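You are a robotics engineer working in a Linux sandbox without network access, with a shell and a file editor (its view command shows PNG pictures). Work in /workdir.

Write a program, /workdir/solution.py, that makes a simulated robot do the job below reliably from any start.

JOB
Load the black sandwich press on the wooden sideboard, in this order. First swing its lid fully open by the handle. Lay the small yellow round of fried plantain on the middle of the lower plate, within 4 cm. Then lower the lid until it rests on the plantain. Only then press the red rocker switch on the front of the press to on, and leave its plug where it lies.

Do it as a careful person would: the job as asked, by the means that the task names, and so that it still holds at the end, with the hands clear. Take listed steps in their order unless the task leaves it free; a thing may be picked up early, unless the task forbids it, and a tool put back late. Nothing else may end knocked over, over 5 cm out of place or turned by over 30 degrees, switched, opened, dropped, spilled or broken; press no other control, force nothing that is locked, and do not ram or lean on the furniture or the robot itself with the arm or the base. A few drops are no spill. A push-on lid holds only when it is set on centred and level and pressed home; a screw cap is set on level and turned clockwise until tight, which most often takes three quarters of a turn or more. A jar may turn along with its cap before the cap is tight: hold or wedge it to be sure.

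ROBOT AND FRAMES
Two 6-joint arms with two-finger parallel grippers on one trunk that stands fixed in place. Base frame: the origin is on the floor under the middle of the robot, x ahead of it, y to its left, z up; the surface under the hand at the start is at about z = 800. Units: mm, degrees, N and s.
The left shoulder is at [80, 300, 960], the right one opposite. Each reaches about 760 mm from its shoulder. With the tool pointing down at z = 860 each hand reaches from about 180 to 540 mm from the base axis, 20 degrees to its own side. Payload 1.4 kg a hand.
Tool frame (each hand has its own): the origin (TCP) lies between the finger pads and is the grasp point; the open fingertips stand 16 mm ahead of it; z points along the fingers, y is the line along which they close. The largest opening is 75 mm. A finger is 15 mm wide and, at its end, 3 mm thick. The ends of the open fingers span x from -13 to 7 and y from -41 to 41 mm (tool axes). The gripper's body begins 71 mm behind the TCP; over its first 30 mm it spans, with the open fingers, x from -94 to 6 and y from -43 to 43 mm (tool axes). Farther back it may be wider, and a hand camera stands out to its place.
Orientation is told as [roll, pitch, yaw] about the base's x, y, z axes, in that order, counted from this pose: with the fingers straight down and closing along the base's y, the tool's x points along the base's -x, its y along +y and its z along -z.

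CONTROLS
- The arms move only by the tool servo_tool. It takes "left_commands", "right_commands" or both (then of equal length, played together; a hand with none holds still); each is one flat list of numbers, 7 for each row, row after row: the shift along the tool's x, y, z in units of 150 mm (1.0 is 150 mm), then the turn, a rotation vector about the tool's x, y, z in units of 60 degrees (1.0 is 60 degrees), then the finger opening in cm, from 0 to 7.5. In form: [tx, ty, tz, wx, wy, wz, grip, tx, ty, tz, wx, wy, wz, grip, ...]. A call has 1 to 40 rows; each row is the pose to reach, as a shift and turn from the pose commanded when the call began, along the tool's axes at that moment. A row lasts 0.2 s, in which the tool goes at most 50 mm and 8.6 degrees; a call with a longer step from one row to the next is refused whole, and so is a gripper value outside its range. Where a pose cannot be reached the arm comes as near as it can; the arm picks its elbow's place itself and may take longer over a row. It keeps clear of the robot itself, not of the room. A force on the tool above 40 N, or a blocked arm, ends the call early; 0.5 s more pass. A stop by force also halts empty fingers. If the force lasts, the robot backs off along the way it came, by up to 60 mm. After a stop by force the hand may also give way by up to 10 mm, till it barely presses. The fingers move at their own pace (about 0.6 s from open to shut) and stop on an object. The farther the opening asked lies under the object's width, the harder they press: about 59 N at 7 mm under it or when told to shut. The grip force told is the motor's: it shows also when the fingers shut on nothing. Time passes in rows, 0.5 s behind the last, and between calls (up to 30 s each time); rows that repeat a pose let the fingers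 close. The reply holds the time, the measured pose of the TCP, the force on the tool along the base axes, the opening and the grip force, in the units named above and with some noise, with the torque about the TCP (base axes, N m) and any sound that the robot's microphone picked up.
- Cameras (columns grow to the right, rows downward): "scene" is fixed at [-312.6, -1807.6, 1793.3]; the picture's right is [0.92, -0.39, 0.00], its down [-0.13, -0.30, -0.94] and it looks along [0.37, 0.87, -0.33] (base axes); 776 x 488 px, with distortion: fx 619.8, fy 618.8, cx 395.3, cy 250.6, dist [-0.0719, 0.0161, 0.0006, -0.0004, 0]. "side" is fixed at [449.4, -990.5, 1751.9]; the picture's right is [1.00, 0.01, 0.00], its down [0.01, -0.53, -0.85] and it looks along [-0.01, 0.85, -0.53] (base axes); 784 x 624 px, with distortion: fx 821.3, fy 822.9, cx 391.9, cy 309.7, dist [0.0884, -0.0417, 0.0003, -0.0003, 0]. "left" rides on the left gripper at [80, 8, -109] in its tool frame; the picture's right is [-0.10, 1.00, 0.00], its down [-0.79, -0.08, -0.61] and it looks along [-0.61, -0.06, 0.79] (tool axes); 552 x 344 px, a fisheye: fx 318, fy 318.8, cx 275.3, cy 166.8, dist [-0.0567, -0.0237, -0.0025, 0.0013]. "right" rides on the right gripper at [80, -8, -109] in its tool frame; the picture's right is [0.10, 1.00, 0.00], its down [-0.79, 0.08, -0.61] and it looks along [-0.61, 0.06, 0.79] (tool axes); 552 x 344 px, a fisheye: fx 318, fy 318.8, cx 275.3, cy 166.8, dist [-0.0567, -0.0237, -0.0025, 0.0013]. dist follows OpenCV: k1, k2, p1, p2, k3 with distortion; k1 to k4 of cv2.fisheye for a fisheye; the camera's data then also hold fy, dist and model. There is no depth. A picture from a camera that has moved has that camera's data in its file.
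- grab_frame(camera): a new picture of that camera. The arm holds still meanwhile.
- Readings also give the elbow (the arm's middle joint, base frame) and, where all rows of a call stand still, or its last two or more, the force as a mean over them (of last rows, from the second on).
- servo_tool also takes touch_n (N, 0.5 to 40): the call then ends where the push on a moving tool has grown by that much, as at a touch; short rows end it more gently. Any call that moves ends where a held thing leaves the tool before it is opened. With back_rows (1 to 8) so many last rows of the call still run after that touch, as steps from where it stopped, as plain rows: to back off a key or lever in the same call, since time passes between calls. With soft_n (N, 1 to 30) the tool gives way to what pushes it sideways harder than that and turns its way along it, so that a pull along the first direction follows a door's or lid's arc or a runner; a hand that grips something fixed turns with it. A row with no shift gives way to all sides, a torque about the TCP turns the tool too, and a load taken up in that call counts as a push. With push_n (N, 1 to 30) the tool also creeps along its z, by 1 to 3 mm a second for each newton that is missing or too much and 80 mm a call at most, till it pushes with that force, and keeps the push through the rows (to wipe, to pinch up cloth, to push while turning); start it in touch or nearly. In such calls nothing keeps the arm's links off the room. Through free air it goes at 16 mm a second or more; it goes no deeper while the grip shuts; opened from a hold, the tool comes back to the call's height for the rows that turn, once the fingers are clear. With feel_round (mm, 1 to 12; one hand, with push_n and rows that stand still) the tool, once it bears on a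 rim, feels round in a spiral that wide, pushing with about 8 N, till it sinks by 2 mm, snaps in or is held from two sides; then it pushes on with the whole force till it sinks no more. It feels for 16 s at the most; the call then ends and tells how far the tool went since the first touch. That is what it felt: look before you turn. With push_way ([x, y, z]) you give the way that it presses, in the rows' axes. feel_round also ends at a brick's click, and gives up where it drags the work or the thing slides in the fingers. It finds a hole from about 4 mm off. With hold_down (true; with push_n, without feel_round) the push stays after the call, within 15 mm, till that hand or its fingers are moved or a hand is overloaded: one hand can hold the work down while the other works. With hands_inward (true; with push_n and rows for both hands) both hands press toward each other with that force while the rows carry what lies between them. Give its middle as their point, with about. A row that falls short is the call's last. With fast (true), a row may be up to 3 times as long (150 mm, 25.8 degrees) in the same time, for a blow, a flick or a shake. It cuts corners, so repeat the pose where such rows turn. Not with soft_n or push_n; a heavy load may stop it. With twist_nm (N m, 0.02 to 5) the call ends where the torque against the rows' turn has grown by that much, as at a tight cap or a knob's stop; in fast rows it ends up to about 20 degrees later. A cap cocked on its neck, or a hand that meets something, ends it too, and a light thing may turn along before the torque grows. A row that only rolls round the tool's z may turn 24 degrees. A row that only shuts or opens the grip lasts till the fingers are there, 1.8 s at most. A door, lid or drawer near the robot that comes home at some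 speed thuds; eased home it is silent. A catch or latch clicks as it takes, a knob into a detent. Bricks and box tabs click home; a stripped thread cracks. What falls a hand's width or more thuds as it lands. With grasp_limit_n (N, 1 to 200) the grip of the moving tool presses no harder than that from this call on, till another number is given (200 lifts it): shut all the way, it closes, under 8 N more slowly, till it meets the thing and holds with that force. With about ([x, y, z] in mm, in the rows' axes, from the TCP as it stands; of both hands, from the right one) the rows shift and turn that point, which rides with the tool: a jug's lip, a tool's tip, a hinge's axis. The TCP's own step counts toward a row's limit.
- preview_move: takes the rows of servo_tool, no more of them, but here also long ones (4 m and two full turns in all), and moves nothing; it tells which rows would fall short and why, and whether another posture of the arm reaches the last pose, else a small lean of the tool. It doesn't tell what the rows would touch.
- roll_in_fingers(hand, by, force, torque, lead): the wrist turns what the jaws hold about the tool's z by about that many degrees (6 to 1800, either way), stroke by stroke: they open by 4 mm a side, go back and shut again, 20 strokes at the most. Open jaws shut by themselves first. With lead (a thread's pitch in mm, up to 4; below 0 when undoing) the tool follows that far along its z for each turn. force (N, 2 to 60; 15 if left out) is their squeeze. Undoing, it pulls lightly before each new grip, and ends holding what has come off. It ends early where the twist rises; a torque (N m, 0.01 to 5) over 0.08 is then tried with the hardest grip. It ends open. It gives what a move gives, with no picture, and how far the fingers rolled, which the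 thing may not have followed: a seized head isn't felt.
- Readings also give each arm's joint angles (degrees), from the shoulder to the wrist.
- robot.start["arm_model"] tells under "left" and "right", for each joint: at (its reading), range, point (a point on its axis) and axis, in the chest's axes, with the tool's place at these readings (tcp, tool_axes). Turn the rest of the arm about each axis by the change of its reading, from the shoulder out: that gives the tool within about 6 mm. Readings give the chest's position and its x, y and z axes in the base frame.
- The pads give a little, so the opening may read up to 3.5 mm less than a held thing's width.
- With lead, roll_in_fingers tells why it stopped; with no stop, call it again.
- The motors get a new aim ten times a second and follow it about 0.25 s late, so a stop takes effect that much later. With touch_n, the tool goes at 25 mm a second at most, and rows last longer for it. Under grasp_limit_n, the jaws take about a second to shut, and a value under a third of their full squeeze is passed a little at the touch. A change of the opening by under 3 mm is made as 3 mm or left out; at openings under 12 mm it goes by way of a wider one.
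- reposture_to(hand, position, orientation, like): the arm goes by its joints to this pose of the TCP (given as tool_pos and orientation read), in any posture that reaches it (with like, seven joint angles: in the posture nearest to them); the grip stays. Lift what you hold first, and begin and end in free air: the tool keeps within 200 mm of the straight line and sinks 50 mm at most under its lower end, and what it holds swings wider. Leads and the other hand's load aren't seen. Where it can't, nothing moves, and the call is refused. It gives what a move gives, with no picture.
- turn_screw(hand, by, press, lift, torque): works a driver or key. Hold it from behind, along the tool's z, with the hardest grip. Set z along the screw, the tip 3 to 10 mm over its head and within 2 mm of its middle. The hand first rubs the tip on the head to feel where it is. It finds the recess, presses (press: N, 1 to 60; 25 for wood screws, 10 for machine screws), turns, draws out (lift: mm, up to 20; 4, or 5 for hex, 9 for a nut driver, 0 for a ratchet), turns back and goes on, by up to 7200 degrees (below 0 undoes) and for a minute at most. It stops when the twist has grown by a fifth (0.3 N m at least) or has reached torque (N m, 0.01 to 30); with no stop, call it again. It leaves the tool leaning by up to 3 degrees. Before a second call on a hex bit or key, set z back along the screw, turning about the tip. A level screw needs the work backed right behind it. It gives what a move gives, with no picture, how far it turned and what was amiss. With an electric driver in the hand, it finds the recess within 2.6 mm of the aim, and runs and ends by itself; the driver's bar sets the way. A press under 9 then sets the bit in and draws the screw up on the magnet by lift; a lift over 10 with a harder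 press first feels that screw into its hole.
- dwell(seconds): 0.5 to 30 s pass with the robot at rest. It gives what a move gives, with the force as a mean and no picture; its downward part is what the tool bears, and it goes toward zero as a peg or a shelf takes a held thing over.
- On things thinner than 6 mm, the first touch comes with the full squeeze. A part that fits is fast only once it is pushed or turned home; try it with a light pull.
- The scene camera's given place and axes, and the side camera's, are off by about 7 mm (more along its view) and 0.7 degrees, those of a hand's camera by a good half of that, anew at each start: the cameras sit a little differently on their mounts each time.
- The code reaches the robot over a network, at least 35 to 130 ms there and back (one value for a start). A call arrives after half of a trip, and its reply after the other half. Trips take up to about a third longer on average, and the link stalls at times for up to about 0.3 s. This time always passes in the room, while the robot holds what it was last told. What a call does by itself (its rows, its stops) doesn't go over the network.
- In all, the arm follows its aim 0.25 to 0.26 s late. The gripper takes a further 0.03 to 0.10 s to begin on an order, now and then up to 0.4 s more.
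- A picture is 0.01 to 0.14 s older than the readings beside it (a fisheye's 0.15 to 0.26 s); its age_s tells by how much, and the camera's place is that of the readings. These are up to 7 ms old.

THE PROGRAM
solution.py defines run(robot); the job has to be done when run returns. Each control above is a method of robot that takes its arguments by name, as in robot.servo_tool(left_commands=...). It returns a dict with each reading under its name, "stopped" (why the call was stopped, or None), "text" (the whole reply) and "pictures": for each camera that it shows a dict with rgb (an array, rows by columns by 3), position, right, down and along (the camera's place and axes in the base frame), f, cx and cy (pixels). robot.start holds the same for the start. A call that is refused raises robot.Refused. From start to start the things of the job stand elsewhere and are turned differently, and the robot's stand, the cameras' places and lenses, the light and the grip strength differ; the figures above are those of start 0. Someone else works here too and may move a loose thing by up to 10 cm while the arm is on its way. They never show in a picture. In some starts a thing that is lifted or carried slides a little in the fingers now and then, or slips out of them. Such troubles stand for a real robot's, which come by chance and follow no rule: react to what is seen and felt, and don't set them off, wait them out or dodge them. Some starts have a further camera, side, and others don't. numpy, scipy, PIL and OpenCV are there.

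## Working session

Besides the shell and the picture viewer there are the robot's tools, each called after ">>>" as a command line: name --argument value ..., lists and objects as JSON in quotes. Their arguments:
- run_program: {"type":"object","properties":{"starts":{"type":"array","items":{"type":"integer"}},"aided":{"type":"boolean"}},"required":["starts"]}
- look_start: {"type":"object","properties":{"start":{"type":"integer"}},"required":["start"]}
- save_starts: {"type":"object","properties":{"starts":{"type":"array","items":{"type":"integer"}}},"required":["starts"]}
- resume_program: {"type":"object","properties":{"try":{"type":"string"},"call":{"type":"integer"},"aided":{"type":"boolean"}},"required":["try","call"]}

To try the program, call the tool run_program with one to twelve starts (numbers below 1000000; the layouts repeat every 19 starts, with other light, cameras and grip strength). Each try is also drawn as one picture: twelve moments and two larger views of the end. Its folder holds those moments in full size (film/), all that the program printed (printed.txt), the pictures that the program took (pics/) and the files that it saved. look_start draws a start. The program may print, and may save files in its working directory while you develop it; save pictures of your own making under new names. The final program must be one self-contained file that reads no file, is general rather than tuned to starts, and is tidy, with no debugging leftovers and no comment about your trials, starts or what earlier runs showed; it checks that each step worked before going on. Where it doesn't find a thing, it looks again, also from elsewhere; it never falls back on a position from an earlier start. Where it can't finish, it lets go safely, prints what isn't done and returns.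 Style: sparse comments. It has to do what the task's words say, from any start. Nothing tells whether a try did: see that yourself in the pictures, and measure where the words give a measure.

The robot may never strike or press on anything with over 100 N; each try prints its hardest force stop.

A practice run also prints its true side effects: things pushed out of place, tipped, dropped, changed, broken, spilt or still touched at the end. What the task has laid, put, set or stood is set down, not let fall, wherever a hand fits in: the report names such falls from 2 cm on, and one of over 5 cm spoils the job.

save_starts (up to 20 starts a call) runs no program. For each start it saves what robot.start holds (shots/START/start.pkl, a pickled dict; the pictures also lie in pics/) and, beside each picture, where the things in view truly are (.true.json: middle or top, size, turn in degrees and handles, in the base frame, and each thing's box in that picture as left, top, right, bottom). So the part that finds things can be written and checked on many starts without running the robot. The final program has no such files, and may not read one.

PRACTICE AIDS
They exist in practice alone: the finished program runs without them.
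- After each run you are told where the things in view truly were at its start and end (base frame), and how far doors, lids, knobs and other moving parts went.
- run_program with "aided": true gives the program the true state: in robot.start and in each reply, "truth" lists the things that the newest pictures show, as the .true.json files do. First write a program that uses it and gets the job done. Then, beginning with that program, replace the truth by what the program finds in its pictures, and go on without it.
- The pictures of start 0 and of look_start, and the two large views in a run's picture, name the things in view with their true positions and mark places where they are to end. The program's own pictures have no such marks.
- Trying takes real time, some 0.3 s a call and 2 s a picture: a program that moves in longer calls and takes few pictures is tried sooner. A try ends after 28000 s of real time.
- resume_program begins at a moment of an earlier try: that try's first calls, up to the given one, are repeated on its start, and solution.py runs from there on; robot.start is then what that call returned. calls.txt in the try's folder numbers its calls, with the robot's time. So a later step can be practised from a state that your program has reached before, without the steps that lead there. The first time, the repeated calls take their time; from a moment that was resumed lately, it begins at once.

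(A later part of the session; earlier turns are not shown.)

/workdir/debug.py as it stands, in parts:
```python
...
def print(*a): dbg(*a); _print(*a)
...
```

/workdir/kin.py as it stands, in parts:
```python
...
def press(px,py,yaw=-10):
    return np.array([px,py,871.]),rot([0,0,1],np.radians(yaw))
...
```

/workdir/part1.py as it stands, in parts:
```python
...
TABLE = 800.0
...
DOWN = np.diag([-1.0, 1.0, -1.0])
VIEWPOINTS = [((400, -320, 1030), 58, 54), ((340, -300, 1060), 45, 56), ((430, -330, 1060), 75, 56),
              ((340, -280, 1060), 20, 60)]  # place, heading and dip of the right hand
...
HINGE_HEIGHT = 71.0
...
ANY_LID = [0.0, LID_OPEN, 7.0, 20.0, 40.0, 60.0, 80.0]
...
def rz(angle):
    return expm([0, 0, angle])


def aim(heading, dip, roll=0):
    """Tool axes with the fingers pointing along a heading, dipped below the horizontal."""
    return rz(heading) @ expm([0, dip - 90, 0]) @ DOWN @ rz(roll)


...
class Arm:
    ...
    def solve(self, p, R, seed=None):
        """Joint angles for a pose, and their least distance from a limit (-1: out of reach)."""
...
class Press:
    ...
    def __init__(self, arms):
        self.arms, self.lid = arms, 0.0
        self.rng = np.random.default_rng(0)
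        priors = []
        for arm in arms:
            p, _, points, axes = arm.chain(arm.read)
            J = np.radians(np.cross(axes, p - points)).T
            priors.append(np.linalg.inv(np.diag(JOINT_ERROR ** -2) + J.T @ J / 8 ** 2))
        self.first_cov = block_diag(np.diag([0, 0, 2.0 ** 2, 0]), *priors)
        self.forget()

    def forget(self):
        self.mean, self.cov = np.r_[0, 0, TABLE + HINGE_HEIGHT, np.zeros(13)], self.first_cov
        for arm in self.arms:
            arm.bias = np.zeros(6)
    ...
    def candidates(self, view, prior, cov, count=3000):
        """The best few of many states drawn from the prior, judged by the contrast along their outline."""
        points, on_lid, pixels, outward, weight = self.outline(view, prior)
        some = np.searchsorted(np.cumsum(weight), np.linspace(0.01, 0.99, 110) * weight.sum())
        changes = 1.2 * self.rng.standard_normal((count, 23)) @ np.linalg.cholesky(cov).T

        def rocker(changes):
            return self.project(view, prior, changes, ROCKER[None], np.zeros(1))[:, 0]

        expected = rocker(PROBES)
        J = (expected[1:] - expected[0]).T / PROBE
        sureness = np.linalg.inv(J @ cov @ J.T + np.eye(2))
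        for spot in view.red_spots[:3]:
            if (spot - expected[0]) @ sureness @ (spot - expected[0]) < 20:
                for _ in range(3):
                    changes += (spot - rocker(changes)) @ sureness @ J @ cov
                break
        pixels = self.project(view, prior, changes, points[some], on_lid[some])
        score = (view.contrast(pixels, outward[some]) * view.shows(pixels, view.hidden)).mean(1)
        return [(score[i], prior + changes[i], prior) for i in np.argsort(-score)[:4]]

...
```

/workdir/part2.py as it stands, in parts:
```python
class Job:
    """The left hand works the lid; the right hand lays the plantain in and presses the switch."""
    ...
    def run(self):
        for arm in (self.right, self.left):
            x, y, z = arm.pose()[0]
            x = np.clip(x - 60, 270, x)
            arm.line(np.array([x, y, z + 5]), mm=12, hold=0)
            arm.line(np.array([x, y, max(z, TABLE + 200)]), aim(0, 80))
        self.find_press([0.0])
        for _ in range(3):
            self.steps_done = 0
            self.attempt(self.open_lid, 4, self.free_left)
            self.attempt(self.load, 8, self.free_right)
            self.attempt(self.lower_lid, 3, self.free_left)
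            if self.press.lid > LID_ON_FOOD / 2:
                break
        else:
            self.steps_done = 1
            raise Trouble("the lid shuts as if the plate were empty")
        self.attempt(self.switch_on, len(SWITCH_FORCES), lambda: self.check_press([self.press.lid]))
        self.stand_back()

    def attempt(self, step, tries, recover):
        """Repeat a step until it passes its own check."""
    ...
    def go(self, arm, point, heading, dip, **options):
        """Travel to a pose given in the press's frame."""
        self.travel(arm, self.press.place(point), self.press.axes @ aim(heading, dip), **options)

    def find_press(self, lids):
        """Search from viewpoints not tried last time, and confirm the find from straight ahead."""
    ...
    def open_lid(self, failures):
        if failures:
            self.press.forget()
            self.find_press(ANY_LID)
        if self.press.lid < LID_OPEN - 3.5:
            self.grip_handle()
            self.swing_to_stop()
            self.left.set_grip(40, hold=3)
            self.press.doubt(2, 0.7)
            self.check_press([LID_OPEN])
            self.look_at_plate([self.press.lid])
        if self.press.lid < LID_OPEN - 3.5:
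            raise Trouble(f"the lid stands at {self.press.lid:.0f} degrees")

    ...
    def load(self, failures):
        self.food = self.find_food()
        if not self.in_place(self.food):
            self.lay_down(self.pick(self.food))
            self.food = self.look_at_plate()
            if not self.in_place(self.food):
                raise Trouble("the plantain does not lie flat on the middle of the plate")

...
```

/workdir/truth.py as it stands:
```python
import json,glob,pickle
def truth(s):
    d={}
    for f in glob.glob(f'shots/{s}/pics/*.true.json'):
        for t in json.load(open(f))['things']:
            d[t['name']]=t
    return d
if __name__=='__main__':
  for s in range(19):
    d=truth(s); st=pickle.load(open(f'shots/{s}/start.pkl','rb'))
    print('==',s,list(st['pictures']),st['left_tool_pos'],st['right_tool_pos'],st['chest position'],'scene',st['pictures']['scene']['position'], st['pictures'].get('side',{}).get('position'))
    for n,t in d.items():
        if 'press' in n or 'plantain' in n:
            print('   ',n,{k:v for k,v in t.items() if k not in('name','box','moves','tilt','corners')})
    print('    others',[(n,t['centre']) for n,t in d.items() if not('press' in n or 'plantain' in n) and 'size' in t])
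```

```bash
cd /workdir && export OMP_NUM_THREADS=1; grep -vE "food|settle|held|choose|NOTE" runs/025_start15/dbg.txt | cut -c1-135; grep -vE "food|settle|held|choose|NOTE" runs/025_start18/dbg.txt | cut -c1-135 | head -40; python - <<'EOF'
import pickle,numpy as np,types
S=types.ModuleType('S'); exec(open('part1.py').read()+open('part2.py').read(),S.__dict__)
np.set_printoptions(precision=0,suppress=True)
class M: start=pickle.load(open('shots/0/start.pkl','rb'))
J=S.Job(M)
for p,h,d in S.VIEWPOINTS+[((430,-300,1030),70,50),((420,-300,1030),72,54),((430,-280,1020),75,54),((400,-260,1060),70,52)]:
    q,r=J.right.solve(np.array(p,float),S.aim(h,d)); print(p,h,d,q,round(r))
EOF
```

```text
 fit#0 r 0.93/58 lid 0.1 [603.3 305.  870.7 -10.3] b[ 0.1 -0.5 -0.3  0.   0.7 -0.3] true -0.0 [597.0, 301.0]
 fit#1 r 0.97/94 lid 0.0 [595.1 305.  870.6  -9.4] b[ 0.1  0.1 -0.6  0.3  0.8 -0.8] true -0.0 [597.0, 301.0]
 >>> SHIFT a [50, 60]
 fit#2 l FAILED true -0.0 [597.0, 301.0]
 fit#2 l 0.94/120 lid 0.1 [600.4 318.3 870.3  -6.6] b[-0.1  2.  -1.3  2.6  2.7  0.1] true -0.0 [597.0, 301.0]
 fit#3 l 0.89/143 lid 0.2 [590.3 306.1 870.5  -9.6] b[-0.5  1.2 -0.9  4.1  1.8 -3.9] true -0.0 [597.0, 301.0]
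 fit#4 l 0.77/87 lid 0.3 [587.5 306.9 870.5  -9.3] b[-0.4  0.8 -0.3  4.   1.7 -3.5] true -0.0 [597.0, 301.0]
 >>> SHIFT b [-30. -60.]
Trying again to open the lid: the handle is not where it was.
 fit#6 r 0.89/58 lid 0.2 [601.5 310.8 870.6 -10.1] b[ 0.2 -0.2 -0.6  0.4  0.2 -0.8] true -0.0 [597.0, 301.0]
 fit#7 r 0.92/88 lid 0.0 [595.2 306.5 870.6  -9.4] b[ 0.2  0.2 -0.9  0.3  0.9 -0.8] true -0.0 [597.0, 301.0]
 fit#8 l 0.94/118 lid 0.2 [595.6 305.4 870.2  -9.3] b[ 0.5  1.9 -1.2  3.4  2.3 -2.5] true -0.0 [597.0, 301.0]
 fit#9 l 0.87/137 lid 0.2 [592.1 307.  870.4  -9.4] b[-0.7  1.6 -1.3  3.9  1.9 -3.8] true -0.0 [597.0, 301.0]
 fit#10 l 0.78/90 lid 0.3 [589.1 308.2 870.5  -9.2] b[-0.8  1.  -0.6  3.9  1.7 -3.7] true -0.0 [597.0, 301.0]
 swing 0>25 hand 21.7 op 22.1 miss [  2.   -6.1 -16.2] F[ 3.2 -3.  -5.5]
 >>> SLIP
 swing 35>102 hand 100.9 op 0.0 miss [-2.3 -2.7  0.1] F[-4.6 -3.1 -1.7]
Trying again to open the lid: the handle slipped out.
Trying again to open the lid: the right hand cannot reach [ 430. -330. 1060.].
 fit#13 r 0.96/59 lid 0.2 [603.8 306.1 870.6 -10.5] b[ 0.2 -0.5 -0.4  0.1  0.7 -0.3] true -0.0 [597.0, 301.0]
 fit#14 r 0.96/93 lid 0.0 [596.4 305.4 870.6  -9.5] b[ 0.1  0.1 -0.6  0.3  0.8 -0.6] true -0.0 [597.0, 301.0]
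 fit#15 l 0.95/121 lid 0.1 [595.3 304.9 870.3  -9.3] b[ 0.5  2.  -1.2  3.4  2.4 -2.3] true -0.0 [597.0, 301.0]
 fit#16 l 0.85/135 lid 0.2 [591.5 306.9 870.4  -9.3] b[-0.4  1.7 -1.3  3.9  2.1 -3.6] true -0.0 [597.0, 301.0]
 fit#17 l 0.77/91 lid 0.2 [588.8 307.9 870.5  -9.1] b[-0.6  1.2 -0.7  4.   1.8 -3.5] true -0.0 [597.0, 301.0]
 swing 0>102 hand 101.6 op 21.9 miss [3.8 0.8 3.7] F[-1.1 -3.5 -2.2]
 fit#19 r 0.85/81 lid 100.7 [588.9 309.  870.6  -8.7] b[ 0.3 -0.1 -0.2  0.2  0.5 -1.3] true 100.0 [597.0, 301.0]
 fit#20 r 0.92/129 lid 100.4 [590.4 310.4 870.5  -8.8] b[ 0.7 -0.1 -0.1  0.1  0.2 -1. ] true 100.0 [597.0, 301.0]
 fit#26 r 0.73/104 lid 100.4 [590.9 310.7 870.5  -8.8] b[ 0.8  0.3 -0.4  0.1  0.3 -0.9] true 100.0 [597.0, 301.0]
 fit#27 r 0.93/139 lid 100.3 [591.2 310.7 870.5  -8.8] b[ 0.8  0.2 -0.5  0.3  0.2 -1. ] true 100.0 [597.0, 301.0]
 >>> LET GO
 swing 100>12 hand 10.7 op 21.8 miss [-1.7 -2.1 -6.5] F[ 2.  -2.3  0. ]
 swing 12>4 hand 5.3 op 21.8 miss [-2.   0.7  6.8] F[-3.7  2.5  2. ]
 fit#28 r 0.91/89 lid 4.8 [590.6 310.4 870.5  -9. ] b[ 0.7  0.2 -0.5  0.   0.6 -0.8] true 4.7 [597.0, 301.0]
 >>> SHIFT c [-50, -50]
 fit#29 r FAILED true 4.7 [597.0, 301.0]
 fit#29 r 0.70/64 lid 4.8 [580.9 307.1 870.3  -7.5] b[ 0.7  0.2 -0.3  0.2  0.3 -0.7] true 4.7 [597.0, 301.0]
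Trying again to switch the press on: the right hand cannot reach [649.  -2. 829.].
 fit#30 r 0.83/81 lid 4.6 [586.3 310.7 870.4  -8.3] b[ 0.7  0.2 -0.4  0.   0.7 -0.9] true 4.7 [597.0, 301.0]
 fit#31 r 0.87/55 lid 4.8 [587.5 310.3 870.4  -8.6] b[ 0.8  0.3 -0.4  0.1  0.4 -0.8] true 4.7 [597.0, 301.0]
 fit#32 r 0.68/76 lid 4.8 [587.8 310.2 870.4  -8.7] b[ 0.8  0.3 -0.5  0.1  0.5 -0.9] true 4.7 [597.0, 301.0]
 lamp#33 True
The press is loaded, shut on the plantain and switched on.
 fit#0 r 0.93/77 lid 0.0 [514.2 199.7 870.7 -12.1] b[-0.5 -0.2 -0.4  0.4 -0.8  2.1] true -0.0 [497.0, 201.0]
 fit#1 r 0.96/88 lid 0.1 [506.  202.7 870.8 -11.2] b[-0.6 -0.1 -0.5  0.5 -0.8  1.4] true -0.0 [497.0, 201.0]
 >>> SHIFT a [50, 60]
 fit#2 l FAILED true -0.0 [497.0, 201.0]
 fit#2 l 0.96/113 lid 0.0 [508.4 204.8 870.4  -8.7] b[-1.1 -1.6 -0.1 -1.5 -0.5  3.5] true -0.0 [497.0, 201.0]
 fit#3 l 0.75/117 lid 0.1 [518.4 199.4 870.5  -9.8] b[-1.1  0.2 -0.8 -2.9 -1.2  2.6] true -0.0 [497.0, 201.0]
 fit#4 l 0.82/94 lid 0.2 [517.3 200.4 870.7  -9.3] b[-1.1  0.2 -0.9 -2.9 -1.   3.1] true -0.0 [497.0, 201.0]
 >>> SHIFT b [-30. -60.]
Trying again to open the lid: the left hand cannot reach [ 335. -192.  953.].
 fit#5 r 0.79/68 lid 0.1 [517.2 197.1 870.8 -11.9] b[-0.4 -0.1 -0.4  0.1 -0.5  2. ] true -0.0 [497.0, 201.0]
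 fit#6 r 0.95/88 lid 0.0 [501.5 204.2 870.9 -10.5] b[-0.6  0.2 -0.7  0.8 -1.   0.7] true -0.0 [497.0, 201.0]
 fit#7 l 0.94/110 lid 0.0 [507.8 201.4 870.8 -11.1] b[-0.2 -2.2  0.4 -1.4 -1.2  1.8] true -0.0 [497.0, 201.0]
 fit#8 l 0.76/119 lid 0.1 [516.4 194.2 871.  -11.4] b[-0.2 -0.7  0.4 -3.  -1.2  2. ] true -0.0 [497.0, 201.0]
 fit#9 l 0.82/92 lid 0.2 [514.4 193.3 871.  -10.7] b[ 0.1 -0.3 -0.  -3.2 -1.   3. ] true -0.0 [497.0, 201.0]
 swing 0>25 hand 20.9 op 21.8 miss [ -1.1  -6.2 -20.4] F[ 4.9 -8.3 -3.3]
 >>> SLIP
 swing 35>102 hand 101.3 op 0.0 miss [-0.7 -0.2  2.9] F[-0.3 -0.6  1.1]
Trying again to open the lid: the handle slipped out.
Trying again to open the lid: the right hand cannot reach [ 430. -330. 1060.].
 fit#11 r FAILED true -0.0 [497.0, 201.0]
 fit#12 r 0.91/74 lid 0.0 [514.  200.6 870.8 -12. ] b[-0.5 -0.2 -0.3  0.2 -0.9  2. ] true -0.0 [497.0, 201.0]
 fit#13 r 0.97/87 lid 0.0 [507.3 202.7 870.8 -11.4] b[-0.6 -0.  -0.4  0.4 -0.8  1.6] true -0.0 [497.0, 201.0]
 fit#14 l 0.96/113 lid 0.0 [507.7 201.3 870.6 -11.2] b[-0.4 -2.2  0.5 -1.5 -1.3  1.7] true -0.0 [497.0, 201.0]
 fit#15 l 0.73/114 lid 0.1 [516.6 194.5 870.9 -11.5] b[-0.2 -0.6  0.5 -3.1 -1.2  1.9] true -0.0 [497.0, 201.0]
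 fit#16 l 0.82/92 lid 0.2 [514.2 193.7 870.9 -10.7] b[ 0.1 -0.3  0.1 -3.2 -0.9  3. ] true -0.0 [497.0, 201.0]
 swing 0>102 hand 100.4 op 21.7 miss [-4.6 -5.3 -1.2] F[-1.4 -1.8  0.8]
 fit#18 r 0.89/81 lid 100.6 [514.5 194.1 870.9 -10.9] b[-1.7  1.2 -2.   0.9 -1.2  0.2] true 100.0 [497.0, 201.0]
 fit#19 r 0.96/140 lid 100.6 [513.4 191.7 871.1 -11.8] b[-2.5  0.6 -0.5  1.3 -1.3 -0.4] true 100.0 [497.0, 201.0]
 fit#25 r 0.81/108 lid 100.5 [512.5 190.2 870.8 -11.6] b[-2.7  0.6 -0.8  1.5 -1.1 -1.3] true 100.0 [497.0, 201.0]
 fit#26 r 0.95/136 lid 100.5 [512.8 190.  870.8 -11.6] b[-2.7  0.5 -0.6  1.7 -1.6 -0.9] true 100.0 [497.0, 201.0]
 >>> LET GO
 swing 101>12 hand 11.5 op 21.8 miss [ 7.3 -2.8 -2.6] F[ 3.9  0.7 -3. ]
 swing 12>4 hand 6.5 op 21.8 miss [ 7.4 -0.8 13. ] F[1.2 3.4 1.6]
 fit#27 r 0.84/82 lid 5.1 [511.7 188.9 870.8 -11.9] b[-2.8  0.4 -0.6  1.3 -1.5 -0.6] true 5.0 [497.0, 201.0]
 >>> SHIFT c [-50, -50]
 fit#28 r FAILED true 5.0 [497.0, 201.0]
 fit#28 r 0.75/66 lid 5.1 [501.6 184.7 870.6 -10.4] b[-2.8  0.3 -0.5  1.5 -1.6 -0.6] true 5.0 [497.0, 201.0]
 fit#29 r 0.85/85 lid 5.1 [507.3 188.5 870.5 -11. ] b[-2.9  0.2 -0.3  1.5 -1.5 -0.5] true 5.0 [497.0, 201.0]
 lamp#30 True
The press is loaded, shut on the plantain and switched on.
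(400, -320, 1030) 58 54 [-13.   6.  88.  72.  56. -67.] 16
(340, -300, 1060) 45 56 [ -9. -10.  97.  71.  63. -49.] 17
(430, -330, 1060) 75 56 [-13.  25.  55.  88.  56. -88.] -1
(340, -280, 1060) 20 60 [  1. -13. 100.  65.  81. -16.] 23
(430, -300, 1030) 70 50 [-11.  16.  77.  79.  51. -79.] 9
(420, -300, 1030) 72 54 [-10.  16.  77.  82.  54. -80.] 6
(430, -280, 1020) 75 54 [ -6.  18.  77.  80.  54. -79.] 8
(400, -260, 1060) 70 52 [ -4.   9.  79.  80.  54. -70.] 8
```

```bash
cd /workdir && python - <<'EOF'
s=open('part1.py').read()
s=s.replace("((430, -330, 1060), 75, 56)","((430, -300, 1030), 70, 50)")
s=s.replace('''        self.forget()

    def forget(self):
        self.mean, self.cov = np.r_[0, 0, TABLE + HINGE_HEIGHT, np.zeros(13)], self.first_cov
''','''        self.mean = np.zeros(16)
        self.forget()

    def forget(self):
        """Drop all that was measured, but for where to keep clear of the press."""
        self.mean[2], self.mean[4:], self.cov = TABLE + HINGE_HEIGHT, 0, self.first_cov.copy()
''')
open('part1.py','w').write(s)
s=open('part2.py').read()
s=s.replace('''        self.find_press([0.0])
        for _ in range(3):
''','''        for _ in range(3):
''')
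s=s.replace('''        if failures:
            self.press.forget()
            self.find_press(ANY_LID)
''','''        if failures or not self.found:
            self.press.forget()
            self.find_press(ANY_LID if failures else [0.0])
''')
s=s.replace("self.attempt(self.open_lid, 4, self.free_left)","self.attempt(self.open_lid, 5, self.free_left)")
open('part2.py','w').write(s)
EOF
export OMP_NUM_THREADS=1
cat > mockall.py <<'EOF'
import mock2,sys,io,contextlib,numpy as np,multiprocessing as mp
def f(a):
    b=io.StringIO()
    with contextlib.redirect_stdout(b):
        try: mock2.go(*a)
        except Exception as e: print('CRASH',repr(e))
    return a,b.getvalue()
rng=np.random.default_rng(1); jobs=[]
for n in range(19):
    for k in range(4):
        t=rng.uniform(0,6.28); jobs.append((n,tuple((100*np.array([np.cos(t),np.sin(t)])).round()),None))
with mp.Pool() as P:
    R=P.map(f,jobs)
bad=[(a,o) for a,o in R if ' ok ' not in o or 'Trying' in o]
print(len(R),'runs',len(bad),'with trouble')
for a,o in bad: print(a,o[-330:])
EOF
nproc; time python mockall.py
```

```text
1
76 runs 2 with trouble
(4, (np.float64(29.0), np.float64(96.0)), None) o room for the right hand.
Trying again to lay the plantain on the plate: no room for the right hand.
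Trying again to lay the plantain on the plate: no room for the right hand.
4 [497. 251.] no room for the right hand [] tilt -1 off 117 28 211 {'r0': 117, 'wall': 160, 'lantern': 115, 'radio': 87, 'arms': 75, 'l0': 72, 'r1': 33}

(4, (np.float64(-8.0), np.float64(100.0)), None) o room for the right hand.
Trying again to lay the plantain on the plate: no room for the right hand.
Trying again to lay the plantain on the plate: no room for the right hand.
4 [497. 251.] no room for the right hand [] tilt -1 off 120 28 211 {'r0': 117, 'wall': 181, 'lantern': 115, 'radio': 87, 'arms': 75, 'l0': 72, 'r1': 35}

real	1m43.578s
user	2m49.915s
sys	0m0.350s
```

```bash
cd /workdir && export OMP_NUM_THREADS=1 && python - <<'EOF' 2>&1 | cut -c1-110
import mock2,numpy as np,io,contextlib
from truth import truth
S=mock2.S
for n in (4,18,15):
    T=truth(n); piv=np.array(T['sandwich press plate']['pivot']); f=np.array(T['fried plantain round']['centre'])
    for x in (-80,20,110):
        out=[]
        for gap in (20,30,45,60):
            p=piv+S.rz(-10)@[x,-249-gap,0]; b=io.StringIO()
            with contextlib.redirect_stdout(b): mock2.go(n,(p-f)[:2])
            l=b.getvalue().strip().split('\n')[-1]; out.append('ok' if ' ok ' in l else l.split('] ')[1][:14])
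        print(n,x,out)
EOF
```

```text
4 -80 ['ok', 'ok', 'ok', 'ok']
4 20 ['ok', 'ok', 'ok', 'ok']
4 110 ['ok', 'ok', 'ok', 'ok']
18 -80 ['ok', 'ok', 'ok', 'ok']
18 20 ['ok', 'ok', 'ok', 'ok']
18 110 ['ok', 'ok', 'ok', 'ok']
15 -80 ['ok', 'ok', 'ok', 'ok']
15 20 ['ok', 'ok', 'ok', 'ok']
15 110 ['no room for th', 'no room for th', 'no room for th', 'the right hand']
```

```bash
cd /workdir && cat part1.py part2.py > solution.py && python - <<'EOF'
import ast,re,collections
src=open('solution.py').read(); t=ast.parse(src)
words=collections.Counter(re.findall(r'\w+',src))
names=set()
for n in ast.walk(t):
    if isinstance(n,(ast.FunctionDef,ast.ClassDef)): names.add(n.name)
    if isinstance(n,ast.Name) and isinstance(n.ctx,ast.Store): names.add(n.id)
    if isinstance(n,ast.Attribute) and isinstance(n.ctx,ast.Store): names.add(n.attr)
    if isinstance(n,ast.arg): names.add(n.arg)
print('once:',[n for n in names if words[n]<2])
for f in ast.walk(t):
    if isinstance(f,ast.FunctionDef):
        loads={n.id for n in ast.walk(f) if isinstance(n,ast.Name) and isinstance(n.ctx,ast.Load)}
        st={n.id for n in ast.walk(f) if isinstance(n,ast.Name) and isinstance(n.ctx,ast.Store)}|{a.arg for a in f.args.args}
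        u=st-loads-{'_','self'}
        if u: print(f.name,u)
print(max(map(len,src.split('\n'))), len(src.split('\n')), re.findall(r'open\(|pickle|truth|dbg',src))
EOF
grep -n "#" solution.py
```

```text
once: []
blobs {'count'}
lower_lid {'failures'}
load {'failures'}
117 1092 []
19:              ((340, -280, 1060), 20, 60)]  # place, heading and dip of the right hand
21:# Press frame: origin in the middle of the hinge, x along it, y to the back, z up.
39:# Tool frame; y counts outward from a finger's inner face.
325:        self.backdrop = 2 * red - blue  # low on press and gripper, high on wood and walls
```

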